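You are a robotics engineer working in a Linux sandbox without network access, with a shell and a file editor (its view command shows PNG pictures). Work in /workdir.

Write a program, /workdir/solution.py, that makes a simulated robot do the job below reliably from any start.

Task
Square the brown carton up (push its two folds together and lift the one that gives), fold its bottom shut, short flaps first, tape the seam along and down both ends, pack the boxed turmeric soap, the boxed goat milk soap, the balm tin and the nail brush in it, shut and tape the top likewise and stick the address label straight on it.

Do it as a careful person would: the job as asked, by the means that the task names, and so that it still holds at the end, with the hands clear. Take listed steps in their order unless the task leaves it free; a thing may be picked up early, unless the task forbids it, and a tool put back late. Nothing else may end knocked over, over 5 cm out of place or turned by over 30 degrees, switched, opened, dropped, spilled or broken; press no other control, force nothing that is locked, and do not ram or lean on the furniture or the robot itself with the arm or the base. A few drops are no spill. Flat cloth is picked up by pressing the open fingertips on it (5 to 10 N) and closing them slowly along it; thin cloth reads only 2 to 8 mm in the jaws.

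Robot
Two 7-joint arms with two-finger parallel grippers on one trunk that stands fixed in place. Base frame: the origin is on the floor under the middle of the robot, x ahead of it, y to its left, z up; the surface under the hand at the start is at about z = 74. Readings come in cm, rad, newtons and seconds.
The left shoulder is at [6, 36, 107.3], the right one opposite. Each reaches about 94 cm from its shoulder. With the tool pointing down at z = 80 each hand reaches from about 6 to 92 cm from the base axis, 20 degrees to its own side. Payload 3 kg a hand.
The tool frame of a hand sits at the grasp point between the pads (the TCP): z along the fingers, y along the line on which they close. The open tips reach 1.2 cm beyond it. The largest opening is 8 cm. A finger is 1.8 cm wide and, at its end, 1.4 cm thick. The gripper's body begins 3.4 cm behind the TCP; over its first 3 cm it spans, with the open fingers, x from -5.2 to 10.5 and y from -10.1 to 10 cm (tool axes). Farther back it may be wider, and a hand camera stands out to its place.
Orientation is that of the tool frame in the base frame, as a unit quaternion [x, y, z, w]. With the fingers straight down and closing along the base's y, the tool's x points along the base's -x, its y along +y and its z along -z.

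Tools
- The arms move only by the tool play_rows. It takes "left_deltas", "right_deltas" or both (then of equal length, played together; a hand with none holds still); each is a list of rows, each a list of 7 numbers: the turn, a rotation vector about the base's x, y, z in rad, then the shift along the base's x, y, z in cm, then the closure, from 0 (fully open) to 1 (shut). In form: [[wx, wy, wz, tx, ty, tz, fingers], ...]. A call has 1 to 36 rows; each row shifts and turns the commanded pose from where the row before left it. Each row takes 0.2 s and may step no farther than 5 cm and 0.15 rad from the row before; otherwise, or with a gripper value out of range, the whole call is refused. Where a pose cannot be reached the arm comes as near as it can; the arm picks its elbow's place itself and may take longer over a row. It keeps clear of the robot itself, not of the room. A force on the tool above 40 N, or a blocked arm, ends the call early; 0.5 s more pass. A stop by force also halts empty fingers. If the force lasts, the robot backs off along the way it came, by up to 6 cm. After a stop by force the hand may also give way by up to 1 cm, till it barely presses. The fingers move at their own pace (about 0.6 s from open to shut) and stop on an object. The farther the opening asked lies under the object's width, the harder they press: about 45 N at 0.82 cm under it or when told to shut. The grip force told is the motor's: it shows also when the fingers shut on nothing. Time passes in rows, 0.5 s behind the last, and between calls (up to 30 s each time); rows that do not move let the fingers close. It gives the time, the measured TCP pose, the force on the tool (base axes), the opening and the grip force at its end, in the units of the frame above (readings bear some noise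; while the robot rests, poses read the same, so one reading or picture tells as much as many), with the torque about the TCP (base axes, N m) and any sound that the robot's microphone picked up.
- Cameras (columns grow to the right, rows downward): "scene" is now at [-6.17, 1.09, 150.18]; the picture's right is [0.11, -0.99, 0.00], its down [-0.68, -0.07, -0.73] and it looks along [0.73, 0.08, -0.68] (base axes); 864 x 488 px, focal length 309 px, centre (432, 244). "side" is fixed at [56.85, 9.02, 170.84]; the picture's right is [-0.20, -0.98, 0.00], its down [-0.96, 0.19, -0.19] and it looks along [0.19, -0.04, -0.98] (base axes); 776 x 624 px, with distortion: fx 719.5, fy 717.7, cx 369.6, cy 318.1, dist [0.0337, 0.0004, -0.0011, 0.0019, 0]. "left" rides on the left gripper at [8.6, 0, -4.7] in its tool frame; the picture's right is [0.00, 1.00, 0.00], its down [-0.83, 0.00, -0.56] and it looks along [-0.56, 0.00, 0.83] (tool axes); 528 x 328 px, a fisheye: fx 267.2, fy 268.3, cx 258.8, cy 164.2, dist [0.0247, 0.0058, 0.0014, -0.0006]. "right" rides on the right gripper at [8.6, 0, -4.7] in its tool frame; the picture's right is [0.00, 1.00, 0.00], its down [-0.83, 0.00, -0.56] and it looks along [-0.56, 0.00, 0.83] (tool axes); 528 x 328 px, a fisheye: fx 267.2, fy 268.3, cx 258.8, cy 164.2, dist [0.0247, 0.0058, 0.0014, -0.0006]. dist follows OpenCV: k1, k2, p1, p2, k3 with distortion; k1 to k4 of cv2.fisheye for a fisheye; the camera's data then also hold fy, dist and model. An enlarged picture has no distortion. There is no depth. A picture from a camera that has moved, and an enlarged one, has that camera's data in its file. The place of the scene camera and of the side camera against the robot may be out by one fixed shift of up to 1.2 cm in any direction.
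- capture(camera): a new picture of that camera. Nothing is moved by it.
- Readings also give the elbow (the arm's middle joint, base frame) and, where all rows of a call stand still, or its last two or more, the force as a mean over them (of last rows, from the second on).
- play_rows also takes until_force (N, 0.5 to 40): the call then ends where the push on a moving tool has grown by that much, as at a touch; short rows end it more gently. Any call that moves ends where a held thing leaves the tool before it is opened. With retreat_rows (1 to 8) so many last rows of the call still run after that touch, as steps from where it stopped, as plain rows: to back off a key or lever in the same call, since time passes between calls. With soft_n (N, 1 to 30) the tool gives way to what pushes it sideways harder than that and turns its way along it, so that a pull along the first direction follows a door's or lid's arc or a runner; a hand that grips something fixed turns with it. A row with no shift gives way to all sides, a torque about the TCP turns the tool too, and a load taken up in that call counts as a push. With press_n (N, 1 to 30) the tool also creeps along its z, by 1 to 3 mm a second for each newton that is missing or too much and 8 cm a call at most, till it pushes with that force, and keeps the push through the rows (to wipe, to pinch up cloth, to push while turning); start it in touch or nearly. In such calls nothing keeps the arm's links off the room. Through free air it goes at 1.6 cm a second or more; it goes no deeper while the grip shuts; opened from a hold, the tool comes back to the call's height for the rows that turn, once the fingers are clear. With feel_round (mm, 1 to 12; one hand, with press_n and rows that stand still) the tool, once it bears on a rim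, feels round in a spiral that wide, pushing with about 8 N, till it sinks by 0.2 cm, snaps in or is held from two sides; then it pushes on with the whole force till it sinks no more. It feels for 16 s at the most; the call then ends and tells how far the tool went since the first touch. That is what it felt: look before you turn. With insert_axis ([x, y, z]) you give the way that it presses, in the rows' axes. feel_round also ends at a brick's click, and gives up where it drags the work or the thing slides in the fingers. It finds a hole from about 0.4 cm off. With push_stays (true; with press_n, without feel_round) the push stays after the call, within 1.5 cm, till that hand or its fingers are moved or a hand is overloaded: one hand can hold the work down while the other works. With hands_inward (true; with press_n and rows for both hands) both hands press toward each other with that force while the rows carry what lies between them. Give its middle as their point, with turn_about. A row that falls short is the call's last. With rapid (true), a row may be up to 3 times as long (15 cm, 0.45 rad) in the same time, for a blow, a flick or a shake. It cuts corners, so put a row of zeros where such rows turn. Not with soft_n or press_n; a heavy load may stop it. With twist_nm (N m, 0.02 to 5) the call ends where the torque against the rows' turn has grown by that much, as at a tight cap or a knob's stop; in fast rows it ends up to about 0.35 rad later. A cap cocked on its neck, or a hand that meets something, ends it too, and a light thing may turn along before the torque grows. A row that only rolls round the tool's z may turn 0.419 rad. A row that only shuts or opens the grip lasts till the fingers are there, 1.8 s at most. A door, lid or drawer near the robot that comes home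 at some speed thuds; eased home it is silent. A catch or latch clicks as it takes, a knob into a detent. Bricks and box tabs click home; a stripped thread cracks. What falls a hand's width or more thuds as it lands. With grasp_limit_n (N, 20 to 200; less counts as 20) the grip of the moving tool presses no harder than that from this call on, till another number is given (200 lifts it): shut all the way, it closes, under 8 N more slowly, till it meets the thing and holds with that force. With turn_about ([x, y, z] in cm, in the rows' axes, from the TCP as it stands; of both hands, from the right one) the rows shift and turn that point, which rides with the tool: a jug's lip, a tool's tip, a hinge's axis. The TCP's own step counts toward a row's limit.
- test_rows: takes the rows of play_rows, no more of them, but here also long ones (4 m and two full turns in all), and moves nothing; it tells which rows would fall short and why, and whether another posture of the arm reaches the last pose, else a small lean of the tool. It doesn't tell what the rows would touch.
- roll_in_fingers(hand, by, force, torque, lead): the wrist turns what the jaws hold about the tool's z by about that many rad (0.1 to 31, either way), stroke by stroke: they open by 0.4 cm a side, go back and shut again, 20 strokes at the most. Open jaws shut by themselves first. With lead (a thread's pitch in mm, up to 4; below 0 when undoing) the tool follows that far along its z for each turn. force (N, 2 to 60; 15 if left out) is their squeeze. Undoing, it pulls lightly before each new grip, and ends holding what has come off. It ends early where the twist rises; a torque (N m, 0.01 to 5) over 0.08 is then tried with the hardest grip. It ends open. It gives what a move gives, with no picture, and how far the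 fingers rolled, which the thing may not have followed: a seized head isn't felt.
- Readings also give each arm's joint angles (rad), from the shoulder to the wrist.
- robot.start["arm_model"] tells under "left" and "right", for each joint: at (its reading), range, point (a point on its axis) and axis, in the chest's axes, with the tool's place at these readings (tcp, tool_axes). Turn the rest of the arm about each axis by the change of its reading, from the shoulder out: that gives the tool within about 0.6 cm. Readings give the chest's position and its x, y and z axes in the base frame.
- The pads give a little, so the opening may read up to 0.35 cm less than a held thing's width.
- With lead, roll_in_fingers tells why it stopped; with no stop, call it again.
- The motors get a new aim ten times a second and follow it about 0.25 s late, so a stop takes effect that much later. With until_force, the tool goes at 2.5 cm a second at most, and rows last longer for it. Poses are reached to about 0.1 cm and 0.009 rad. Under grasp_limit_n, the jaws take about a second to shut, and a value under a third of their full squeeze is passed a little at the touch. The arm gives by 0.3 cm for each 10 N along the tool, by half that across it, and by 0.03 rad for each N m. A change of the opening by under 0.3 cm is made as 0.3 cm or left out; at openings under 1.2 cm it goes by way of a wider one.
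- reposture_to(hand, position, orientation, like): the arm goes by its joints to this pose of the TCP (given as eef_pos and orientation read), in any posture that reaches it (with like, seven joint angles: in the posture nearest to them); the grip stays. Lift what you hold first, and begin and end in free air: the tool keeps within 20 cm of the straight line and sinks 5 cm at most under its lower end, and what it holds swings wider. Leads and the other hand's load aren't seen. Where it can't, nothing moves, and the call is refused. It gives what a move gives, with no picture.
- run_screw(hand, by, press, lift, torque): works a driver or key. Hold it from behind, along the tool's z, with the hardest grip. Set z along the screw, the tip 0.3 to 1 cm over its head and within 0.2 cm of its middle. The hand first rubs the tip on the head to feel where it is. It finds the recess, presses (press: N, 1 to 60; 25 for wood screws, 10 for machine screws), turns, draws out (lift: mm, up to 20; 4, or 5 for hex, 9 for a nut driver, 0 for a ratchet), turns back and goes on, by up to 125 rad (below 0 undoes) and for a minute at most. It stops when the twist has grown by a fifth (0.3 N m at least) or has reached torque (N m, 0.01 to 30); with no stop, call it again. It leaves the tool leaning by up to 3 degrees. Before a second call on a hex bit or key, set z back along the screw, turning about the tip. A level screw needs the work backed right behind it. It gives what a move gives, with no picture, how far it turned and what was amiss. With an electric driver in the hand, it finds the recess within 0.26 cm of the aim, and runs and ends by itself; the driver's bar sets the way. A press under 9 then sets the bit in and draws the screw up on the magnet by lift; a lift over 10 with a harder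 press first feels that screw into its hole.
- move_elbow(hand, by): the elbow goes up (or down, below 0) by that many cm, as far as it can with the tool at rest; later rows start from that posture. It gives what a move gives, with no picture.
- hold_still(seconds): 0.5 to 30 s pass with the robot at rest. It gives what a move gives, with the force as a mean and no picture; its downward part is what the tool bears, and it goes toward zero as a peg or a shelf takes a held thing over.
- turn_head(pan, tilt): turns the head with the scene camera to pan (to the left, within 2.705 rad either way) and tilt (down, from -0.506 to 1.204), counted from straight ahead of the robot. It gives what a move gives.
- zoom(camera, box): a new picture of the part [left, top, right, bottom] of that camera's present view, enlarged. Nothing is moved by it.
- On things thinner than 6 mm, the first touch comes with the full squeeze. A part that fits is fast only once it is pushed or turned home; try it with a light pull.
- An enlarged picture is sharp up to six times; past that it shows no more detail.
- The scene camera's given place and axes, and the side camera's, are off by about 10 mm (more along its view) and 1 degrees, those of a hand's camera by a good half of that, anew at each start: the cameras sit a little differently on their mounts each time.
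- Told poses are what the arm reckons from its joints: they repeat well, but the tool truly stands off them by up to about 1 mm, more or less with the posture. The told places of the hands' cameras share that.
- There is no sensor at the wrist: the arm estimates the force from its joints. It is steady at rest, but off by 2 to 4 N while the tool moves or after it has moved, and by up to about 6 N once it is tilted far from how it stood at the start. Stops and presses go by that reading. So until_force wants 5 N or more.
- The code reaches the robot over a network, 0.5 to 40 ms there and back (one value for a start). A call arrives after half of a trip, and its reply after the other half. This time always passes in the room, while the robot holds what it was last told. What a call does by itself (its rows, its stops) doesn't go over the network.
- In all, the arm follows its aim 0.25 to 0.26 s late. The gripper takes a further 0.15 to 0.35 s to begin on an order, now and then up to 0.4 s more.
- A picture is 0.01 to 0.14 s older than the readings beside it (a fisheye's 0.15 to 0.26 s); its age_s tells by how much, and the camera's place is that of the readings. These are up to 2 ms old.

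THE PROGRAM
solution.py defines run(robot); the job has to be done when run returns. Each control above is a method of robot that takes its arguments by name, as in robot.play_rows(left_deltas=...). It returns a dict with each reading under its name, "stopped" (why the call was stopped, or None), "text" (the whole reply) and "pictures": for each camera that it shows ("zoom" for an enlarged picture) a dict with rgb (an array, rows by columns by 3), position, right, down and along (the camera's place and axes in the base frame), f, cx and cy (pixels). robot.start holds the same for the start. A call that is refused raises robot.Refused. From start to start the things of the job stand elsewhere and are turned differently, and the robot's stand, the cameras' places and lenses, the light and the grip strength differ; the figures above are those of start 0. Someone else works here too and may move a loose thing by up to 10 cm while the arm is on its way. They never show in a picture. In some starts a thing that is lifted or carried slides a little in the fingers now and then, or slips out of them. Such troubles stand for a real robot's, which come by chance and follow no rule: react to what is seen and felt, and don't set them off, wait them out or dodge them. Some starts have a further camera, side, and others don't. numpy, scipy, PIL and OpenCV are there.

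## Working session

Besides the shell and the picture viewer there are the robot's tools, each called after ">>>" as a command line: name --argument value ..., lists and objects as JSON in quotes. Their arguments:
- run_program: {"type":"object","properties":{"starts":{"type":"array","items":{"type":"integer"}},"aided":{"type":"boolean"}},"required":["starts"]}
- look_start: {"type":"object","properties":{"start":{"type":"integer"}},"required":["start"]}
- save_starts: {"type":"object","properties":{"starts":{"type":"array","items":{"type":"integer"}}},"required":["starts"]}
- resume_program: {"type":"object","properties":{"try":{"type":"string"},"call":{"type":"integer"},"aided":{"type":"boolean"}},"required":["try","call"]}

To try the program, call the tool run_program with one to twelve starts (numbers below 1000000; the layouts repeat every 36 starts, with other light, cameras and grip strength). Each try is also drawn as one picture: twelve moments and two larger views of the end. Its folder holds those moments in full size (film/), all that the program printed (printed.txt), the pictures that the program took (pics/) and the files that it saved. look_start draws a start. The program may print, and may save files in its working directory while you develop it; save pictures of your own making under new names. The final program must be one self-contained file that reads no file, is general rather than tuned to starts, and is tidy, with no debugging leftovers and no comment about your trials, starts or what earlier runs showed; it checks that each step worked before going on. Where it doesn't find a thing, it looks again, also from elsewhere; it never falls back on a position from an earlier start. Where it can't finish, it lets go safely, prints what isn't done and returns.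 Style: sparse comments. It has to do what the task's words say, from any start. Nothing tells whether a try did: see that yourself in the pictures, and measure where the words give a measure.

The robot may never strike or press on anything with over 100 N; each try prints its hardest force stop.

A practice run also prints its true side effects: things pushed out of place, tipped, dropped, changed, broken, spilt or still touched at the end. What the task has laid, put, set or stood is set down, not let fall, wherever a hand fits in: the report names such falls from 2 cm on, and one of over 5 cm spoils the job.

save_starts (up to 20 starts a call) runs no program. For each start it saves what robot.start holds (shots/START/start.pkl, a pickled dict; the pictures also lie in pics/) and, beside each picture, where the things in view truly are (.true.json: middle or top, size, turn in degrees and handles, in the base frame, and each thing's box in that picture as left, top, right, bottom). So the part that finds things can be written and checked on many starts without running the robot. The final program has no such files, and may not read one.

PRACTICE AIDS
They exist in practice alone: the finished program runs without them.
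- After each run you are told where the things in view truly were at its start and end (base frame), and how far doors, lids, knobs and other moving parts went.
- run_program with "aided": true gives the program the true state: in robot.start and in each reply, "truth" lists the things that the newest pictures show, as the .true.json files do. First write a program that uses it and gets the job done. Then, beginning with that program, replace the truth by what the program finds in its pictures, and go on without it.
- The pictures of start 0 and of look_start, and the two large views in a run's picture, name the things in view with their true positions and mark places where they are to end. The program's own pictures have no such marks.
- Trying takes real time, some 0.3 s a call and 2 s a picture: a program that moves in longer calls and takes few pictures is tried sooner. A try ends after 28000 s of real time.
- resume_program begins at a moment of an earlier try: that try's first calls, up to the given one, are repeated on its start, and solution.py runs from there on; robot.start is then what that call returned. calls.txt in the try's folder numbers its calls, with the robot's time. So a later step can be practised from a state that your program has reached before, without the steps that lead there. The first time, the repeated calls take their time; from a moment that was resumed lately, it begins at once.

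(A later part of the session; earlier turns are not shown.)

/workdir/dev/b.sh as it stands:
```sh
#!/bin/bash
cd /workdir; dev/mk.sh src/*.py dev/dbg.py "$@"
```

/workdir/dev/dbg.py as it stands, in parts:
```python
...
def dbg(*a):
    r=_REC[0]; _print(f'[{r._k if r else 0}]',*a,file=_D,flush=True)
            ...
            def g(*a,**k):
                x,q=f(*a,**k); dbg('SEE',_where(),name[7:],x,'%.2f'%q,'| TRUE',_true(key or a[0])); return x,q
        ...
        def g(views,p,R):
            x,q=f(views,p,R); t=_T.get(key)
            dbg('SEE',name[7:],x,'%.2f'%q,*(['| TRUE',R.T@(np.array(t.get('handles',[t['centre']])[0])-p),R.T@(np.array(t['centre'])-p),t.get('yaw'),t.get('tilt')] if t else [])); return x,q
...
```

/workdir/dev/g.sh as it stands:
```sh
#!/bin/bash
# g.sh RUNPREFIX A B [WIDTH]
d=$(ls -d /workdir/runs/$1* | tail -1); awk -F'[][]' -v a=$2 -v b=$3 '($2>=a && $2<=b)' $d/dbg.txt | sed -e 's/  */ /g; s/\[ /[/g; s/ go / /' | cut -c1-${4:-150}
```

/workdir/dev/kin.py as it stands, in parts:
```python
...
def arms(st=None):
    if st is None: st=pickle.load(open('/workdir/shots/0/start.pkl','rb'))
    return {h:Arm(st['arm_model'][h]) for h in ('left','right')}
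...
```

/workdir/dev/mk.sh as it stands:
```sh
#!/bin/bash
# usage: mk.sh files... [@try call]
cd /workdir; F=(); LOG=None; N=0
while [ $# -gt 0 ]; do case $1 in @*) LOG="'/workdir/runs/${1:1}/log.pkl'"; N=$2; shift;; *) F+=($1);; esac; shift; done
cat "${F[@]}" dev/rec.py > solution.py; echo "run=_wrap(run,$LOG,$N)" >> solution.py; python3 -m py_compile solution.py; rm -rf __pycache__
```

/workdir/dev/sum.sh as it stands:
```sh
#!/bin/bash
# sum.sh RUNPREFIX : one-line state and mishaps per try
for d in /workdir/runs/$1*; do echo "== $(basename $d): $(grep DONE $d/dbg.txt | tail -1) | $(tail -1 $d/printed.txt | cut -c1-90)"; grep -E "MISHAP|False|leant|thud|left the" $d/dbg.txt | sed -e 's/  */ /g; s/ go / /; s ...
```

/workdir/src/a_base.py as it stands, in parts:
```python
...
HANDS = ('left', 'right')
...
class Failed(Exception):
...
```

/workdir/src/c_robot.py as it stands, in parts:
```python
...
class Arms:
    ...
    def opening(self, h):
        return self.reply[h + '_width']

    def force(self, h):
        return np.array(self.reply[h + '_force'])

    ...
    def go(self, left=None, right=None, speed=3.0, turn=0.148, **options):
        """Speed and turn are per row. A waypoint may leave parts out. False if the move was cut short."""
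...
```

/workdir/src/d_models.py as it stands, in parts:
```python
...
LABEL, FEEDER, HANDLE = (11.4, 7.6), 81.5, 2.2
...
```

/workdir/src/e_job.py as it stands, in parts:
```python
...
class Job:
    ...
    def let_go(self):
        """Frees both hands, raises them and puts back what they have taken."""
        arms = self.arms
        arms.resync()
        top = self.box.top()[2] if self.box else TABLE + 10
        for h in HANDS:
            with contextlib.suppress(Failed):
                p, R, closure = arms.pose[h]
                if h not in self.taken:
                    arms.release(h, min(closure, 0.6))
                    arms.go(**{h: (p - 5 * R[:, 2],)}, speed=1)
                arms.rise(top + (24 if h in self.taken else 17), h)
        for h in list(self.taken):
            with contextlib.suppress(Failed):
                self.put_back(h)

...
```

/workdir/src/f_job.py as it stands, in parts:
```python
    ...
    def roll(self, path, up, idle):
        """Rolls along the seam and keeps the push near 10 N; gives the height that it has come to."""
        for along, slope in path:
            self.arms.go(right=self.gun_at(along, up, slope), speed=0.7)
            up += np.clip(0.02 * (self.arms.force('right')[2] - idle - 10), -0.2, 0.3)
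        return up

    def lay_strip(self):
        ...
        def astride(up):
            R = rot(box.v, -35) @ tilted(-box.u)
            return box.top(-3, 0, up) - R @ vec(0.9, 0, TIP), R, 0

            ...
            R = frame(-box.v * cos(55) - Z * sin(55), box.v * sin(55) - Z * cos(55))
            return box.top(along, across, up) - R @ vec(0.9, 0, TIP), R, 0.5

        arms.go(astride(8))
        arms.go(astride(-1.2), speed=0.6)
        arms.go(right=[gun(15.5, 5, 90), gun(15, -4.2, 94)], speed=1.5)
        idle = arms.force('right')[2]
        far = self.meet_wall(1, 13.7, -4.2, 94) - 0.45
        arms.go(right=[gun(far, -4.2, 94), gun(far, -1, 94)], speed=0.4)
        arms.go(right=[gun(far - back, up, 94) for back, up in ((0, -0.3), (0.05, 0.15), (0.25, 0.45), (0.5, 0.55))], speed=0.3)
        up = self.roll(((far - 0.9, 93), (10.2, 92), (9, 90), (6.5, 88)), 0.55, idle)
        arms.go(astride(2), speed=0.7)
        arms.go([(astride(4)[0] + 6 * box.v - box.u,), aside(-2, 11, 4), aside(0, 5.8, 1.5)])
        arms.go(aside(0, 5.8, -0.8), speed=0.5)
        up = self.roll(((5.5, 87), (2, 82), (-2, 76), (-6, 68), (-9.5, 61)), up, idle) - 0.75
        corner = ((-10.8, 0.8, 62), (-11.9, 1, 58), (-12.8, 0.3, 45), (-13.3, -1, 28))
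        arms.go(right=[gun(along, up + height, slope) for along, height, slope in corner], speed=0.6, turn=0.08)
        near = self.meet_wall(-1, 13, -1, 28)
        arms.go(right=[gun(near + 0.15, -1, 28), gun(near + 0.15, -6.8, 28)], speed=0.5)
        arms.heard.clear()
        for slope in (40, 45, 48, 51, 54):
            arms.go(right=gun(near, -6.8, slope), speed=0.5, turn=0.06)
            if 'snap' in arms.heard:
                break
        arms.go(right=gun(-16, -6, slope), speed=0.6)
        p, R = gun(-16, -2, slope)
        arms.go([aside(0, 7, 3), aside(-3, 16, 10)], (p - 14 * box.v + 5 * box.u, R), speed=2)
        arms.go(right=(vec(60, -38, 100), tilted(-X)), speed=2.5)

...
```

>>> run_program --starts '[21,26,3,30]' --aided true

```text
start 21: the program ran to its end; ended at 356 s after 242 calls; force stops 0; side effects: none; picture: runs/069_start21/film.png
truly, at the start (base frame, cm): brown carton middle [69.4, 2.1, 74.2], turned -90.0 degrees; boxed turmeric soap middle [63.3, 23.2, 75.8], turned -83.0 degrees; brown carton inside top [65.2, 2.1, 81.8], turned -90.0 degrees; boxed goat milk soap middle [62.3, 35.2, 75.8], turned -78.0 degrees; balm tin middle [73.3, 23.6, 75.8], turned -85.0 degrees; nail brush middle [72.7, 35.6, 75.9], turned -91.0 degrees; address label middle [87.8, 22.9, 81.5], turned -95.0 degrees; brown carton back wall middle [69.3, -12.9, 75.1], turned to 178.0 degrees (shut 90.0, open 0.0); brown carton back bottom flap middle [60.7, -12.8, 75.1], turned to 0.0 degrees (shut 90.0, open 0.0); brown carton back top flap middle [78.0, -12.9, 75.1], turned to 0.0 degrees (shut 90.0, open 0.0); goods mat middle [67.9, 29.7, 74.2], turned -85.0 degrees; brown carton front bottom flap middle [60.8, 2.1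, 74.2], turned to 0.0 degrees (shut 90.0, open 0.0); red tape gun middle [72.5, -40.5, 77.4], turned 17.0 degrees; brown carton front top flap middle [78.0, 2.1, 74.2], turned to 0.0 degrees (shut 90.0, open 0.0); brown carton left wall middle [69.4, 5.6, 74.8], turned to 2.0 degrees (shut 90.0, open 0.0); brown carton left bottom flap middle [61.2, 5.6, 74.8], turned to 0.0 degrees (shut 90.0, open 0.0)
truly, at the end (base frame, cm): brown carton middle [22.2, -25.2, 15.5], turned 13.0 degrees; boxed turmeric soap middle [63.3, 23.2, 75.8], turned -83.0 degrees; boxed goat milk soap middle [62.3, 35.2, 75.8], turned -78.0 degrees; balm tin middle [73.3, 23.6, 75.8], turned -85.0 degrees; nail brush middle [72.7, 35.6, 75.9], turned -91.0 degrees; address label middle [87.8, 22.9, 81.5], turned -95.0 degrees
truly, parts that move: brown carton back wall turns from 90 (shut) to 0 (open) degrees: 178 at the start, 45 to 178 on the way, 90.8 at the end; brown carton back bottom flap turns from 90 (shut) to 0 (open) degrees: 0 at the start, -1.9 to 90.4 on the way, 90.4 at the end; brown carton back top flap turns from 90 (shut) to 0 (open) degrees: 0 at the start, 0 to 1.5 on the way, 1 at the end; brown carton front bottom flap turns from 90 (shut) to 0 (open) degrees: 0 at the start, 0 to 90.5 on the way, 90.5 at the end; brown carton front top flap turns from 90 (shut) to 0 (open) degrees: 0 at the start, 0 to 2 on the way, 0.7 at the end; brown carton left wall turns from 90 (shut) to 0 (open) degrees: 2 at the start, 2 to 135 on the way, 89.2 at the end; brown carton left bottom flap turns from 90 (shut) to 0 (open) degrees: 0 at the start, 0 to 159.3 on the way, 93.4 at the end; brown carton left top flap turns from 90 (shut) to 0 (open) degrees: 0 at the start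, 0 to 0 on the way, -0 at the end
[242] Stopped: the carton cannot be seen. Not done: tape the bottom; turn the carton over; spread the top flaps; pack the goods; fold the top's short flaps; fold the top's long flaps; tape the top; stick the label on; check the label.

start 26: the program ran to its end; ended at 379 s after 248 calls; force stops 0; side effects: none; picture: runs/069_start26/film.png
truly, at the start (base frame, cm): brown carton middle [68.6, -0.9, 74.2], turned -103.0 degrees; boxed turmeric soap middle [62.9, 23.7, 75.8], turned -96.0 degrees; brown carton inside top [64.5, 0.1, 81.8], turned -103.0 degrees; boxed goat milk soap middle [64.6, 35.6, 75.8], turned -91.0 degrees; balm tin middle [72.7, 21.8, 75.8], turned -98.0 degrees; nail brush middle [74.8, 33.6, 75.9], turned -104.0 degrees; address label middle [88.2, 23.1, 81.5], turned -93.0 degrees; brown carton back bottom flap middle [56.7, -13.5, 75.1], turned to 0.0 degrees (shut 90.0, open 0.0); brown carton front bottom flap middle [60.2, 1.1, 74.2], turned to 0.0 degrees (shut 90.0, open 0.0); brown carton right bottom flap middle [56.3, -17.0, 74.4], turned to -0.0 degrees (shut 90.0, open 0.0); brown carton left bottom flap middle [61.4, 4.4, 74.8], turned to 0.0 degrees (shut 90.0, open 0.0); brown carton back wall middle [65.1, -15.5, 75.1], turned to 178.0 degrees (shut 90.0, open 0.0); brown carton left wall middle [69.4, 2.5, 74.8], turned to 2.0 degrees (shut 90.0, open 0.0); brown carton back top flap middle [73.5, -17.5, 75.1], turned to 0.0 degrees (shut 90.0, open 0.0); goods mat middle [68.9, 28.9, 74.2], turned -98.0 degrees; brown carton front top flap middle [77.0, -2.9, 74.2], turned to 0.0 degrees (shut 90.0, open 0.0)
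truly, at the end (base frame, cm): brown carton middle [28.8, -17.3, 17.9], turned -35.0 degrees; boxed turmeric soap middle [62.9, 23.7, 75.8], turned -96.0 degrees; brown carton inside top [29.3, -12.6, 10.6], turned -35.0 degrees; boxed goat milk soap middle [64.6, 35.6, 75.8], turned -91.0 degrees; balm tin middle [72.7, 21.8, 75.8], turned -98.0 degrees; nail brush middle [74.8, 33.6, 75.9], turned -104.0 degrees; address label middle [88.2, 23.1, 81.5], turned -93.0 degrees
truly, parts that move: brown carton back bottom flap turns from 90 (shut) to 0 (open) degrees: 0 at the start, -1.9 to 90.3 on the way, 90.3 at the end; brown carton front bottom flap turns from 90 (shut) to 0 (open) degrees: 0 at the start, 0 to 90.5 on the way, 90.4 at the end; brown carton right bottom flap turns from 90 (shut) to 0 (open) degrees: -0 at the start, -0.2 to 156.9 on the way, 92 at the end; brown carton left bottom flap turns from 90 (shut) to 0 (open) degrees: 0 at the start, 0 to 157 on the way, 92.2 at the end; brown carton back wall turns from 90 (shut) to 0 (open) degrees: 178 at the start, 45 to 178 on the way, 90.2 at the end; brown carton left wall turns from 90 (shut) to 0 (open) degrees: 2 at the start, 2 to 135 on the way, 89.8 at the end; brown carton back top flap turns from 90 (shut) to 0 (open) degrees: 0 at the start, -0.4 to 1.3 on the way, 0.2 at the end; brown carton front top flap turns from 90 (shut) to 0 (open) degrees: 0 at the start, 0 to 1.7 on the way, 1.4 at the end
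[248] Stopped: the carton cannot be seen. Not done: tape the bottom; turn the carton over; spread the top flaps; pack the goods; fold the top's short flaps; fold the top's long flaps; tape the top; stick the label on; check the label.

start 3: the program ran to its end; ended at 467 s after 300 calls; force stops 0; side effects: none; picture: runs/069_start3/film.png
truly, at the start (base frame, cm): brown carton middle [69.9, 1.9, 74.2], turned -79.0 degrees; boxed turmeric soap middle [61.8, 22.5, 75.8], turned -84.0 degrees; brown carton inside top [65.8, 1.1, 81.8], turned -79.0 degrees; boxed goat milk soap middle [61.1, 34.4, 75.8], turned -79.0 degrees; balm tin middle [71.8, 22.5, 75.8], turned -87.0 degrees; nail brush middle [71.5, 34.5, 75.9], turned -93.0 degrees; address label middle [84.8, 22.2, 81.5], turned -96.0 degrees; brown carton back bottom flap middle [64.2, -14.5, 75.1], turned to 0.0 degrees (shut 90.0, open 0.0); brown carton front bottom flap middle [61.4, 0.2, 74.2], turned to 0.0 degrees (shut 90.0, open 0.0); brown carton back wall middle [72.7, -12.9, 75.1], turned to 178.0 degrees (shut 90.0, open 0.0); goods mat middle [66.7, 28.7, 74.2], turned -87.0 degrees; brown carton left bottom flap middle [61.1, 3.8, 74.8], turned to 0.0 degrees (shut 90.0, open 0.0); brown carton left wall middle [69.2, 5.3, 74.8], turned to 2.0 degrees (shut 90.0, open 0.0); brown carton back top flap middle [81.2, -11.2, 75.1], turned to 0.0 degrees (shut 90.0, open 0.0); red tape gun middle [73.6, -37.9, 77.4], turned 7.0 degrees; tape mat middle [74.2, -37.3, 74.2], turned -93.0 degrees
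truly, at the end (base frame, cm): brown carton middle [25.5, 17.4, 8.4], turned 62.0 degrees; boxed turmeric soap middle [61.8, 22.5, 75.8], turned -84.0 degrees; brown carton inside top [31.3, 13.4, 3.3], turned 62.0 degrees; boxed goat milk soap middle [61.1, 34.4, 75.8], turned -79.0 degrees; balm tin middle [71.8, 22.5, 75.8], turned -87.0 degrees; nail brush middle [71.5, 34.5, 75.9], turned -93.0 degrees; address label middle [84.8, 22.2, 81.5], turned -96.0 degrees; label feeder middle [87.4, 21.9, 77.7], turned -96.0 degrees
truly, parts that move: brown carton back bottom flap turns from 90 (shut) to 0 (open) degrees: 0 at the start, -1.9 to 90.5 on the way, 90.4 at the end; brown carton front bottom flap turns from 90 (shut) to 0 (open) degrees: 0 at the start, 0 to 90.4 on the way, 90.4 at the end; brown carton back wall turns from 90 (shut) to 0 (open) degrees: 178 at the start, 45 to 178 on the way, 92.6 at the end; brown carton left bottom flap turns from 90 (shut) to 0 (open) degrees: 0 at the start, 0 to 157.5 on the way, 92.4 at the end; brown carton left wall turns from 90 (shut) to 0 (open) degrees: 2 at the start, 2 to 135 on the way, 87.4 at the end; brown carton back top flap turns from 90 (shut) to 0 (open) degrees: 0 at the start, -0.9 to 1.4 on the way, 0.4 at the end; brown carton left top flap turns from 90 (shut) to 0 (open) degrees: 0 at the start, 0 to 0 on the way, 0 at the end; brown carton right bottom flap turns from 90 (shut) to 0 (open) degrees: -0 at the start, -0.6 to 159.6 on the way, 93.6 at the end
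[300] Stopped: the carton cannot be seen. Not done: tape the bottom; turn the carton over; spread the top flaps; pack the goods; fold the top's short flaps; fold the top's long flaps; tape the top; stick the label on; check the label.

start 30: the program ran to its end; ended at 367 s after 240 calls; force stops 0; side effects: none; picture: runs/069_start30/film.png
truly, at the start (base frame, cm): boxed turmeric soap middle [64.6, 22.1, 75.8], turned -83.0 degrees; brown carton inside top [66.9, 2.4, 81.8], turned -94.0 degrees; boxed goat milk soap middle [63.6, 34.1, 75.8], turned -78.0 degrees; balm tin middle [74.6, 22.5, 75.8], turned -85.0 degrees; nail brush middle [74.0, 34.5, 75.9], turned -91.0 degrees; address label middle [85.9, 23.1, 81.5], turned -96.0 degrees; brown carton back wall middle [69.9, -12.9, 75.1], turned to 178.0 degrees (shut 90.0, open 0.0); brown carton back bottom flap middle [61.3, -12.2, 75.1], turned to 0.0 degrees (shut 90.0, open 0.0); brown carton right bottom flap middle [61.5, -15.8, 74.4], turned to -0.0 degrees (shut 90.0, open 0.0); brown carton back top flap middle [78.6, -13.5, 75.1], turned to 0.0 degrees (shut 90.0, open 0.0); red tape gun middle [74.5, -36.8, 77.4], turned 23.0 degrees; tape mat middle [74.9, -36.1, 74.2], turned -77.0 degrees; brown carton front bottom flap middle [62.5, 2.7, 74.2], turned to 0.0 degrees (shut 90.0, open 0.0); brown carton left wall middle [71.3, 5.6, 74.8], turned to 2.0 degrees (shut 90.0, open 0.0); brown carton front top flap middle [79.7, 1.4, 74.2], turned to 0.0 degrees (shut 90.0, open 0.0); brown carton left bottom flap middle [63.1, 6.2, 74.8], turned to 0.0 degrees (shut 90.0, open 0.0)
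truly, at the end (base frame, cm): brown carton middle [27.7, -23.5, 17.7], turned -17.0 degrees; boxed turmeric soap middle [64.6, 22.1, 75.8], turned -83.0 degrees; boxed goat milk soap middle [63.6, 34.1, 75.8], turned -78.0 degrees; balm tin middle [74.6, 22.5, 75.8], turned -85.0 degrees; nail brush middle [74.0, 34.5, 75.9], turned -91.0 degrees; address label middle [85.9, 23.1, 81.5], turned -96.0 degrees
truly, parts that move: brown carton back wall turns from 90 (shut) to 0 (open) degrees: 178 at the start, 45 to 178 on the way, 91.4 at the end; brown carton back bottom flap turns from 90 (shut) to 0 (open) degrees: 0 at the start, -1.9 to 90.5 on the way, 90.5 at the end; brown carton right bottom flap turns from 90 (shut) to 0 (open) degrees: -0 at the start, -0.4 to 159.9 on the way, 93.7 at the end; brown carton back top flap turns from 90 (shut) to 0 (open) degrees: 0 at the start, -0.6 to 1.1 on the way, 0.4 at the end; brown carton front bottom flap turns from 90 (shut) to 0 (open) degrees: 0 at the start, 0 to 90.4 on the way, 90.4 at the end; brown carton left wall turns from 90 (shut) to 0 (open) degrees: 2 at the start, 2 to 135 on the way, 88.6 at the end; brown carton front top flap turns from 90 (shut) to 0 (open) degrees: 0 at the start, 0 to 1.5 on the way, 0.8 at the end; brown carton left bottom flap turns from 90 (shut) to 0 (open) degrees: 0 at the start, 0 to 157.4 on the way, 92.4 at the end
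[240] Stopped: the carton cannot be seen. Not done: tape the bottom; turn the carton over; spread the top flaps; pack the goods; fold the top's short flaps; fold the top's long flaps; tape the top; stick the label on; check the label.
```

```bash
cd /workdir; dev/sum.sh 069 170 4; n=$(grep -m1 thud runs/069_start30/dbg.txt | awk -F'[][]' '{print $2}'); dev/g.sh 069_start30 $((n-16)) $n 130
```

```text
== 069_start21: [145] DONE fold_long_flaps 216.4 | [242] Stopped: the carton cannot be seen. Not done: tape the bottom; turn the carton over;
[180] lay_strip:1095 t273.6 l [65.51 5.02 97.05] F[ 2 1 -3] w3.94 e32 >> heard: thud
[200] MISHAP the tape gun does not meet the wall ['tape:1115', 'lay_strip:1100', 'meet_wall:1065'] None
[222] MISHAP the carton cannot be seen ['find_box:687', 'search:665'] None
[238] MISHAP the carton cannot be seen ['find_box:687', 'search:665'] None
== 069_start26: [148] DONE fold_long_flaps 230.6 | [248] Stopped: the carton cannot be seen. Not done: tape the bottom; turn the carton over;
[184] lay_strip:1095 t290.0 l [64.22 4.8 96.96] F[-1 -1 -2] w3.98 e34 >> heard: thud
[206] MISHAP the tape gun does not meet the wall ['tape:1115', 'lay_strip:1100', 'meet_wall:1065'] None
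[228] MISHAP the carton cannot be seen ['find_box:687', 'search:665'] None
[244] MISHAP the carton cannot be seen ['find_box:687', 'search:665'] None
== 069_start3: [143] DONE fold_long_flaps 218.1 | [300] Stopped: the carton cannot be seen. Not done: tape the bottom; turn the carton over;
[198] MISHAP the tape gun does not meet the wall ['tape:1115', 'lay_strip:1100', 'meet_wall:1065'] None
[249] lay_strip:1095 t388.7 l [62.98 13.33 96.94] F[-1 1 0] w4.0 e41 >> heard: thud
[273] MISHAP the tape gun does not meet the wall ['tape:1115', 'lay_strip:1100', 'meet_wall:1065'] None
[296] MISHAP the carton cannot be seen ['find_box:687', 'search:665'] None
== 069_start30: [140] DONE fold_long_flaps 220.9 | [240] Stopped: the carton cannot be seen. Not done: tape the bottom; turn the carton over;
[175] lay_strip:1095 t280.0 l [65.21 4.72 97. ] F[-2 0 -1] w4.01 e34 >> heard: thud
[196] MISHAP the tape gun does not meet the wall ['tape:1115', 'lay_strip:1100', 'meet_wall:1065'] None
[220] MISHAP the carton cannot be seen ['find_box:687', 'search:665'] None
[236] MISHAP the carton cannot be seen ['find_box:687', 'search:665'] None
[159] lay_strip:1087 t255.4 l [62.37 -3.47 92.89] F[-2 2 19] w7.85 e21
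[160] lay_strip:1088 t259.6 r [83.94 -10.43 105.39] F[3 1 -2] w2.21 M[-0.5 0.5 0.4]
[161] meet_wall:1061 t261.3 r [82.7 -9.99 105.46] F[3 2 -3] w2.21 M[-0.4 0.4 0.4]
[162] meet_wall:1061 t262.0 r [82.54 -9.92 105.43] F[3 1 -3] w2.21 M[-0.4 0.3 0.4]
[163] meet_wall:1061 t262.7 r [82.27 -9.87 105.41] F[3 1 -3] w2.21 M[-0.5 0.4 0.5]
[164] meet_wall:1061 t263.6 r [81.99 -9.78 105.45] F[4 1 -2] w2.21 M[-0.4 0.4 0.5]
[165] meet_wall:1061 t264.4 r [81.69 -9.68 105.44] F[4 2 -2] w2.21 M[-0.4 0.4 0.4]
[166] meet_wall:1061 t265.4 r [81.56 -9.65 105.4 ] F[5 0 -2] w2.21 M[-0.7 0.3 0.4]
[167] meet_wall:1061 t266.1 r [81.31 -9.62 105.42] F[7 0 -2] w2.21 M[-0.6 -0.1 0.4]
[168] lay_strip:1091 t268.6 r [80.97 -9.53 108.61] F[5 -1 -3] w2.21 M[-0.7 -0.3 0.2] >> heard: rip, rip
[169] lay_strip:1092 t270.8 r [80.51 -9.27 110.33] F[7 -1 0] w2.21 M[-0.5 -0.1 0.4] >> heard: rip
[170] roll:1070 t271.7 r [79.86 -9.13 110.46] F[10 -2 0] w2.24 M[-0.6 -0.6 0.5]
[171] roll:1070 t272.6 r [79.01 -8.83 110.64] F[10 -3 4] w2.28 M[-0.6 -0.7 0.4]
[172] roll:1070 t273.8 r [77.23 -8.3 110.82] F[9 -3 6] w2.38 M[-0.7 -0.8 0.3]
[173] roll:1070 t275.3 r [74.23 -7.27 110.76] F[7 -4 5] w2.65 M[-0.8 -0.9 0.2]
[174] lay_strip:1094 t277.0 l [62.36 -3.38 94.94] F[-1 -1 -2] w7.99 e22 >> heard: snap
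[175] lay_strip:1095 t280.0 l [65.21 4.72 97. ] F[-2 0 -1] w4.01 e34 >> heard: thud
```

```bash
cd /workdir; grep -h "held_gun" runs/069_*/dbg.txt | cut -c1-120; dev/g.sh 069_start21 165 178 110;  dev/g.sh 069_start3/ 161 190 110 | grep -v " l \[" ; dev/g.sh 069_start26 174 182 110
```

```text
[162] SEE held_gun [-0.02 -0.    0.66] 0.81 | TRUE [ 5.15 -0.06  0.02] [-4.26  1.65  0.03] 24.0 90
[165] SEE held_gun [-0.29 -0.    0.86] 0.81 | TRUE [4.99 0.02 0.11] [-4.32  1.75  0.08] 39.0 90
[160] SEE held_gun [0.06 0.02 2.62] 0.83 | TRUE [ 5.16 -0.06 -0.26] [-4.15  1.75  0.26] 67.0 93
[229] SEE held_gun [0.03 0.04 1.38] 0.75 | TRUE [ 5.17 -0.07 -0.12] [-4.14  1.76  0.11] 53.0 92
[157] SEE held_gun [-0.27 -0.16  1.4 ] 0.78 | TRUE [ 4.91  0.   -0.01] [-4.4   1.68  0.1 ] 45.0 91
[165] lay_strip:1088 t254.1 r [84.39 -10.27 105.38] F[-1 -5 -3] w2.19 M[-0.1 0.3 0.4]
[166] meet_wall:1061 t255.6 r [83.22 -9.88 105.37] F[0 -6 -3] w2.19 M[0. 0.2 0.7]
[167] meet_wall:1061 t256.3 r [82.92 -9.8 105.38] F[0 -6 -4] w2.19 M[0. 0.2 0.6]
[168] meet_wall:1061 t257.0 r [82.69 -9.7 105.32] F[0 -6 -4] w2.19 M[0.1 0.3 0.6]
[169] meet_wall:1061 t257.7 r [82.45 -9.63 105.37] F[-1 -6 -4] w2.19 M[0.1 0.2 0.5]
[170] meet_wall:1061 t258.4 r [82.2 -9.56 105.43] F[0 -6 -5] w2.19 M[0.3 0.1 0.6]
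[171] meet_wall:1061 t259.1 r [81.94 -9.52 105.31] F[0 -6 -3] w2.19 M[0.2 0.1 0.6]
[172] meet_wall:1061 t259.9 r [81.82 -9.49 105.39] F[2 -6 -3] w2.19 M[0.1 -0.2 0.5]
[173] lay_strip:1091 t262.4 r [81.37 -9.42 108.48] F[3 -6 -5] w2.23 M[-0.2 -0.5 0.3] >> heard: rip, rip
[174] lay_strip:1092 t264.5 r [80.83 -9.21 110.19] F[3 -5 0] w2.23 M[-0. -0.1 0.4] >> heard: rip
[175] roll:1070 t265.4 r [80.27 -9.05 110.32] F[6 -8 -1] w2.23 M[-0.1 -0.4 0.5]
[176] roll:1070 t266.3 r [79.36 -8.86 110.49] F[6 -8 5] w2.28 M[-0.3 -0.6 0.6]
[177] roll:1070 t267.4 r [77.59 -8.28 110.6 ] F[6 -7 4] w2.4 M[-0.2 -0.9 0.6]
[178] roll:1070 t268.9 r [74.59 -7.44 110.58] F[6 -8 3] w2.67 M[-0.2 -0.9 0.6]
[174] meet_wall:1061 t274.9 r [81.34 -9.18 105.49] F[-3 3 -1] w2.2 M[-0.4 0.2 -0.5]
[175] meet_wall:1061 t275.6 r [81.17 -9.04 105.43] F[-2 3 0] w2.2 M[-0.5 -0. -0.5]
[176] meet_wall:1061 t276.4 r [81.03 -9.04 105.55] F[-1 2 -1] w2.2 M[-0.5 -0.4 -0.6]
[177] lay_strip:1091 t278.9 r [80.6 -9. 108.68] F[1 3 -2] w2.21 M[-0.6 -0.9 -0.8] >> heard: rip, rip
[178] lay_strip:1092 t281.1 r [80.1 -8.8 110.3] F[0 4 -1] w2.21 M[-0.3 -0.5 -0.7] >> heard: rip
[179] roll:1070 t282.0 r [79.48 -8.6 110.61] F[1 2 3] w2.21 M[-0.5 -0.6 -0.7]
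[180] roll:1070 t283.0 r [78.65 -8.44 110.76] F[4 0 8] w2.24 M[-0.6 -1.2 -0.7]
[181] roll:1070 t284.1 r [76.89 -7.84 110.94] F[3 1 10] w2.33 M[-0.7 -1.2 -0.8]
[182] roll:1070 t285.7 r [73.94 -6.93 110.76] F[5 1 3] w2.61 M[-0.5 -1.3 -0.5]awk: fatal: cannot open file `/workdir/runs/069_start3/solution.py/dbg.txt' for reading: Not a directory
```

```bash
cd /workdir; python3 - <<'E'
def sub(s,a,b,new):
    i=s.index(a); j=s.index(b,i) if b else len(s); return s[:i]+new+s[j:]
def rep(s,a,b):
    assert s.count(a)==1,(a,s.count(a)); return s.replace(a,b)
s=open('src/f_job.py').read()
s=sub(s,"        arms.go(right=[gun(far, -4.2, 94), gun(far, -1, 94)]","        arms.go(astride(2)",'''        arms.go(right=[gun(far, -4.2, 94), gun(far, -0.9, 94)], speed=0.4)
        corner = ((0.5, -0.2, 94), (0.5, 0.8, 93), (-0.5, 1.3, 90), (-1.5, 1.3, 86))
        arms.go(right=[gun(far + ahead, up, slope) for ahead, up, slope in corner], speed=0.4)
        for up in np.arange(1, -0.2, -0.15):
            arms.go(right=gun(far - 1.5, up, 86), speed=0.3)
            if arms.force('right')[2] - idle > 6:
                break
        up = self.roll(((9, 86), (7.8, 86), (6.5, 86)), up, idle)
''')
s=rep(s,"((5.5, 87), (2, 82)","((5.5, 86), (2, 82)")
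s=rep(s,'''            up += np.clip(''','''            if not HANDLE - 0.45 < self.arms.opening('right') < HANDLE + 0.12:
                raise Failed('the tape gun catches on the carton')
            up += np.clip(''')
s=rep(s,'''        arms.go(right=gun(-16, -6, slope), speed=0.6)
        p, R''','''        arms.go(right=gun(-16, -6, slope), speed=0.6)
        p, R''')
open('src/f_job.py','w').write(s)
s=open('src/e_job.py').read()
s=rep(s,"        for h in HANDS:\n            with contextlib","        for h in sorted(HANDS, key=lambda h: h not in self.taken):\n            with contextlib")
open('src/e_job.py','w').write(s)
E
cat > dev/g.sh <<'E'
#!/bin/bash
# g.sh RUN A B [WIDTH]
awk -F'[][]' -v a=$2 -v b=$3 '($2>=a && $2<=b)' /workdir/runs/$1/dbg.txt | sed -e 's/  */ /g; s/\[ /[/g; s/ go / /; s/ t[0-9.]* / /' | cut -c1-${4:-150}
E
dev/b.sh
```

```text
(no output)
```

>>> run_program --starts '[21,26,3]' --aided true

```text
start 21: the program ran to its end; ended at 894 s after 555 calls; force stops 0; side effects: none; picture: runs/070_start21/film.png
truly, at the start (base frame, cm): brown carton middle [69.4, 2.1, 74.2], turned -90.0 degrees; boxed turmeric soap middle [63.3, 23.2, 75.8], turned -83.0 degrees; brown carton inside top [65.2, 2.1, 81.8], turned -90.0 degrees; boxed goat milk soap middle [62.3, 35.2, 75.8], turned -78.0 degrees; balm tin middle [73.3, 23.6, 75.8], turned -85.0 degrees; nail brush middle [72.7, 35.6, 75.9], turned -91.0 degrees; address label middle [87.8, 22.9, 81.5], turned -95.0 degrees; brown carton back wall middle [69.3, -12.9, 75.1], turned to 178.0 degrees (shut 90.0, open 0.0); brown carton back bottom flap middle [60.7, -12.8, 75.1], turned to 0.0 degrees (shut 90.0, open 0.0); brown carton back top flap middle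 [78.0, -12.9, 75.1], turned to 0.0 degrees (shut 90.0, open 0.0); goods mat middle [67.9, 29.7, 74.2], turned -85.0 degrees; brown carton front bottom flap middle [60.8, 2.1, 74.2], turned to 0.0 degrees (shut 90.0, open 0.0); red tape gun middle [72.5, -40.5, 77.4], turned 17.0 degrees; brown carton front top flap middle [78.0, 2.1, 74.2], turned to 0.0 degrees (shut 90.0, open 0.0); brown carton left wall middle [69.4, 5.6, 74.8], turned to 2.0 degrees (shut 90.0, open 0.0); brown carton left bottom flap middle [61.2, 5.6, 74.8], turned to 0.0 degrees (shut 90.0, open 0.0)
truly, at the end (base frame, cm): brown carton middle [67.9, 2.7, 79.0], turned -17.0 degrees; boxed turmeric soap middle [64.8, -7.5, 75.7], turned 73.0 degrees; brown carton inside top [65.6, -4.6, 74.8], turned -17.0 degrees; boxed goat milk soap middle [64.8, -8.0, 78.2], turned -107.0 degrees; balm tin middle [66.9, -0.8, 75.6], turned -12.0 degrees; nail brush middle [65.1, -6.4, 81.0], turned 73.0 degrees; address label middle [66.2, -1.0, 84.0], turned -107.0 degrees; brown carton back top flap middle [64.7, -8.4, 83.8], turned to 90.4 degrees (shut 90.0, open 0.0); brown carton front top flap middle [66.8, -1.0, 83.8], turned to 90.5 degrees (shut 90.0, open 0.0); brown carton right top flap middle [72.8, -6.9, 83.2], turned to 92.7 degrees (shut 90.0, open 0.0); brown carton left top flap middle [58.7, -2.5, 83.1], turned to 94.4 degrees (shut 90.0, open 0.0); brown carton back wall middle [63.6, -12.0, 79.0], turned to 90.8 degrees (shut 90.0, open 0.0); brown carton left wall middle [55.0, -1.4, 79.0], turned to 89.2 degrees (shut 90.0, open 0.0); brown carton right wall middle [76.4, -8.0, 79.0], turned to 89.2 degrees (shut 90.0, open 0.0); brown carton back bottom flap middle [64.7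, -8.4, 74.2], turned to 90.0 degrees (shut 90.0, open 0.0); brown carton front bottom flap middle [66.8, -1.0, 74.2], turned to 90.0 degrees (shut 90.0, open 0.0)
truly, parts that move: brown carton back wall turns from 90 (shut) to 0 (open) degrees: 178 at the start, 45.2 to 178 on the way, 90.8 at the end; brown carton back bottom flap turns from 90 (shut) to 0 (open) degrees: 0 at the start, -1.9 to 90.4 on the way, 90 at the end; brown carton back top flap turns from 90 (shut) to 0 (open) degrees: 0 at the start, -96 to 90.5 on the way, 90.4 at the end; brown carton front bottom flap turns from 90 (shut) to 0 (open) degrees: 0 at the start, 0 to 90.5 on the way, 90 at the end; brown carton front top flap turns from 90 (shut) to 0 (open) degrees: 0 at the start, -95.9 to 90.5 on the way, 90.5 at the end; brown carton left wall turns from 90 (shut) to 0 (open) degrees: 2 at the start, 2 to 134.8 on the way, 89.2 at the end; brown carton left bottom flap turns from 90 (shut) to 0 (open) degrees: 0 at the start, 0 to 159.4 on the way, 90.5 at the end; brown carton left top flap turns from 90 (shut) to 0 (open) degrees: 0 at the start, -18 to 160.6 on the way, 94.4 at the end
[555] The carton is packed, taped and labelled.

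start 26: the program ran to its end; ended at 934 s after 564 calls; force stops 0; side effects: none; picture: runs/070_start26/film.png
truly, at the start (base frame, cm): brown carton middle [68.6, -0.9, 74.2], turned -103.0 degrees; boxed turmeric soap middle [62.9, 23.7, 75.8], turned -96.0 degrees; brown carton inside top [64.5, 0.1, 81.8], turned -103.0 degrees; boxed goat milk soap middle [64.6, 35.6, 75.8], turned -91.0 degrees; balm tin middle [72.7, 21.8, 75.8], turned -98.0 degrees; nail brush middle [74.8, 33.6, 75.9], turned -104.0 degrees; address label middle [88.2, 23.1, 81.5], turned -93.0 degrees; brown carton back bottom flap middle [56.7, -13.5, 75.1], turned to 0.0 degrees (shut 90.0, open 0.0); brown carton front bottom flap middle [60.2, 1.1, 74.2], turned to 0.0 degrees (shut 90.0, open 0.0); brown carton right bottom flap middle [56.3, -17.0, 74.4], turned to -0.0 degrees (shut 90.0, open 0.0); brown carton left bottom flap middle [61.4, 4.4, 74.8], turned to 0.0 degrees (shut 90.0, open 0.0); brown carton back wall middle [65.1, -15.5, 75.1], turned to 178.0 degrees (shut 90.0, open 0.0); brown carton left wall middle [69.4, 2.5, 74.8], turned to 2.0 degrees (shut 90.0, open 0.0); brown carton back top flap middle [73.5, -17.5, 75.1], turned to 0.0 degrees (shut 90.0, open 0.0); goods mat middle [68.9, 28.9, 74.2], turned -98.0 degrees; brown carton front top flap middle [77.0, -2.9, 74.2], turned to 0.0 degrees (shut 90.0, open 0.0)
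truly, at the end (base frame, cm): brown carton middle [68.3, 2.7, 79.0], turned -16.0 degrees; boxed turmeric soap middle [65.1, -7.4, 75.7], turned 75.0 degrees; brown carton inside top [66.1, -4.6, 74.8], turned -16.0 degrees; boxed goat milk soap middle [65.1, -8.0, 78.2], turned -106.0 degrees; balm tin middle [67.2, -0.9, 75.7], turned -55.0 degrees; nail brush middle [65.5, -6.5, 81.0], turned 73.0 degrees; address label middle [66.8, -1.1, 84.0], turned -107.0 degrees; brown carton back top flap middle [65.2, -8.4, 83.8], turned to 90.3 degrees (shut 90.0, open 0.0); brown carton front top flap middle [67.2, -0.9, 83.8], turned to 90.4 degrees (shut 90.0, open 0.0); brown carton left top flap middle [59.1, -2.6, 83.3], turned to 92.1 degrees (shut 90.0, open 0.0); brown carton right top flap middle [73.2, -6.8, 83.3], turned to 91.9 degrees (shut 90.0, open 0.0); brown carton back wall middle [64.1, -12.0, 79.0], turned to 90.6 degrees (shut 90.0, open 0.0); brown carton left wall middle [55.4, -1.5, 79.0], turned to 89.3 degrees (shut 90.0, open 0.0); brown carton right wall middle [76.9, -7.8, 79.0], turned to 89.4 degrees (shut 90.0, open 0.0); brown carton back bottom flap middle [65.2, -8.4, 74.2], turned to 90.0 degrees (shut 90.0, open 0.0); brown carton front bottom flap middle [67.2, -0.9, 74.2], turned to 90.0 degrees (shut 90.0, open 0.0)
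truly, parts that move: brown carton back bottom flap turns from 90 (shut) to 0 (open) degrees: 0 at the start, -1.9 to 90.5 on the way, 90 at the end; brown carton front bottom flap turns from 90 (shut) to 0 (open) degrees: 0 at the start, 0 to 90.5 on the way, 90 at the end; brown carton right bottom flap turns from 90 (shut) to 0 (open) degrees: -0 at the start, -0.5 to 157.9 on the way, 89.8 at the end; brown carton left bottom flap turns from 90 (shut) to 0 (open) degrees: 0 at the start, 0 to 159.2 on the way, 90.5 at the end; brown carton back wall turns from 90 (shut) to 0 (open) degrees: 178 at the start, 45 to 178 on the way, 90.6 at the end; brown carton left wall turns from 90 (shut) to 0 (open) degrees: 2 at the start, 2 to 135 on the way, 89.3 at the end; brown carton back top flap turns from 90 (shut) to 0 (open) degrees: 0 at the start, -98.9 to 90.4 on the way, 90.3 at the end; brown carton front top flap turns from 90 (shut) to 0 (open) degrees: 0 at the start, -97.9 to 90.5 on the way, 90.4 at the end
[564] The carton is packed, taped and labelled.

start 3: the program ran to its end; ended at 885 s after 551 calls; force stops 0; side effects: none; picture: runs/070_start3/film.png
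truly, at the start (base frame, cm): brown carton middle [69.9, 1.9, 74.2], turned -79.0 degrees; boxed turmeric soap middle [61.8, 22.5, 75.8], turned -84.0 degrees; brown carton inside top [65.8, 1.1, 81.8], turned -79.0 degrees; boxed goat milk soap middle [61.1, 34.4, 75.8], turned -79.0 degrees; balm tin middle [71.8, 22.5, 75.8], turned -87.0 degrees; nail brush middle [71.5, 34.5, 75.9], turned -93.0 degrees; address label middle [84.8, 22.2, 81.5], turned -96.0 degrees; brown carton back bottom flap middle [64.2, -14.5, 75.1], turned to 0.0 degrees (shut 90.0, open 0.0); brown carton front bottom flap middle [61.4, 0.2, 74.2], turned to 0.0 degrees (shut 90.0, open 0.0); brown carton back wall middle [72.7, -12.9, 75.1], turned to 178.0 degrees (shut 90.0, open 0.0); goods mat middle [66.7, 28.7, 74.2], turned -87.0 degrees; brown carton left bottom flap middle [61.1, 3.8, 74.8], turned to 0.0 degrees (shut 90.0, open 0.0); brown carton left wall middle [69.2, 5.3, 74.8], turned to 2.0 degrees (shut 90.0, open 0.0); brown carton back top flap middle [81.2, -11.2, 75.1], turned to 0.0 degrees (shut 90.0, open 0.0); red tape gun middle [73.6, -37.9, 77.4], turned 7.0 degrees; tape mat middle [74.2, -37.3, 74.2], turned -93.0 degrees
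truly, at the end (base frame, cm): brown carton middle [67.5, 2.9, 79.0], turned -14.0 degrees; boxed turmeric soap middle [65.3, -7.5, 75.6], turned 76.0 degrees; brown carton inside top [65.7, -4.6, 74.8], turned -14.0 degrees; boxed goat milk soap middle [65.1, -8.0, 78.2], turned -104.0 degrees; balm tin middle [67.0, -1.0, 75.6], turned -11.0 degrees; nail brush middle [65.5, -6.5, 81.0], turned 76.0 degrees; address label middle [66.4, -1.1, 84.0], turned -104.0 degrees; brown carton back top flap middle [65.3, -8.5, 83.8], turned to 90.3 degrees (shut 90.0, open 0.0); brown carton front top flap middle [66.6, -0.8, 83.8], turned to 90.3 degrees (shut 90.0, open 0.0); brown carton left top flap middle [58.9, -2.7, 83.4], turned to 90.8 degrees (shut 90.0, open 0.0); brown carton right top flap middle [73.1, -6.6, 83.2], turned to 93.5 degrees (shut 90.0, open 0.0); brown carton back wall middle [64.4, -12.2, 79.0], turned to 92.5 degrees (shut 90.0, open 0.0); brown carton left wall middle [55.1, -2.0, 79.0], turned to 87.5 degrees (shut 90.0, open 0.0); brown carton right wall middle [76.8, -7.3, 79.0], turned to 87.5 degrees (shut 90.0, open 0.0); brown carton back bottom flap middle [65.3, -8.5, 74.2], turned to 90.0 degrees (shut 90.0, open 0.0); brown carton front bottom flap middle [66.6, -0.8, 74.2], turned to 90.0 degrees (shut 90.0, open 0.0)
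truly, parts that move: brown carton back bottom flap turns from 90 (shut) to 0 (open) degrees: 0 at the start, -1.9 to 90.4 on the way, 90 at the end; brown carton front bottom flap turns from 90 (shut) to 0 (open) degrees: 0 at the start, 0 to 90.4 on the way, 90 at the end; brown carton back wall turns from 90 (shut) to 0 (open) degrees: 178 at the start, 45.1 to 178 on the way, 92.5 at the end; brown carton left bottom flap turns from 90 (shut) to 0 (open) degrees: 0 at the start, 0 to 157.7 on the way, 89.7 at the end; brown carton left wall turns from 90 (shut) to 0 (open) degrees: 2 at the start, 2 to 134.9 on the way, 87.5 at the end; brown carton back top flap turns from 90 (shut) to 0 (open) degrees: 0 at the start, -97.6 to 90.4 on the way, 90.3 at the end; brown carton left top flap turns from 90 (shut) to 0 (open) degrees: 0 at the start, -14.4 to 155 on the way, 90.8 at the end; brown carton right bottom flap turns from 90 (shut) to 0 (open) degrees: -0 at the start, -0.3 to 159.8 on the way, 90.7 at the end
[551] The carton is packed, taped and labelled.
```

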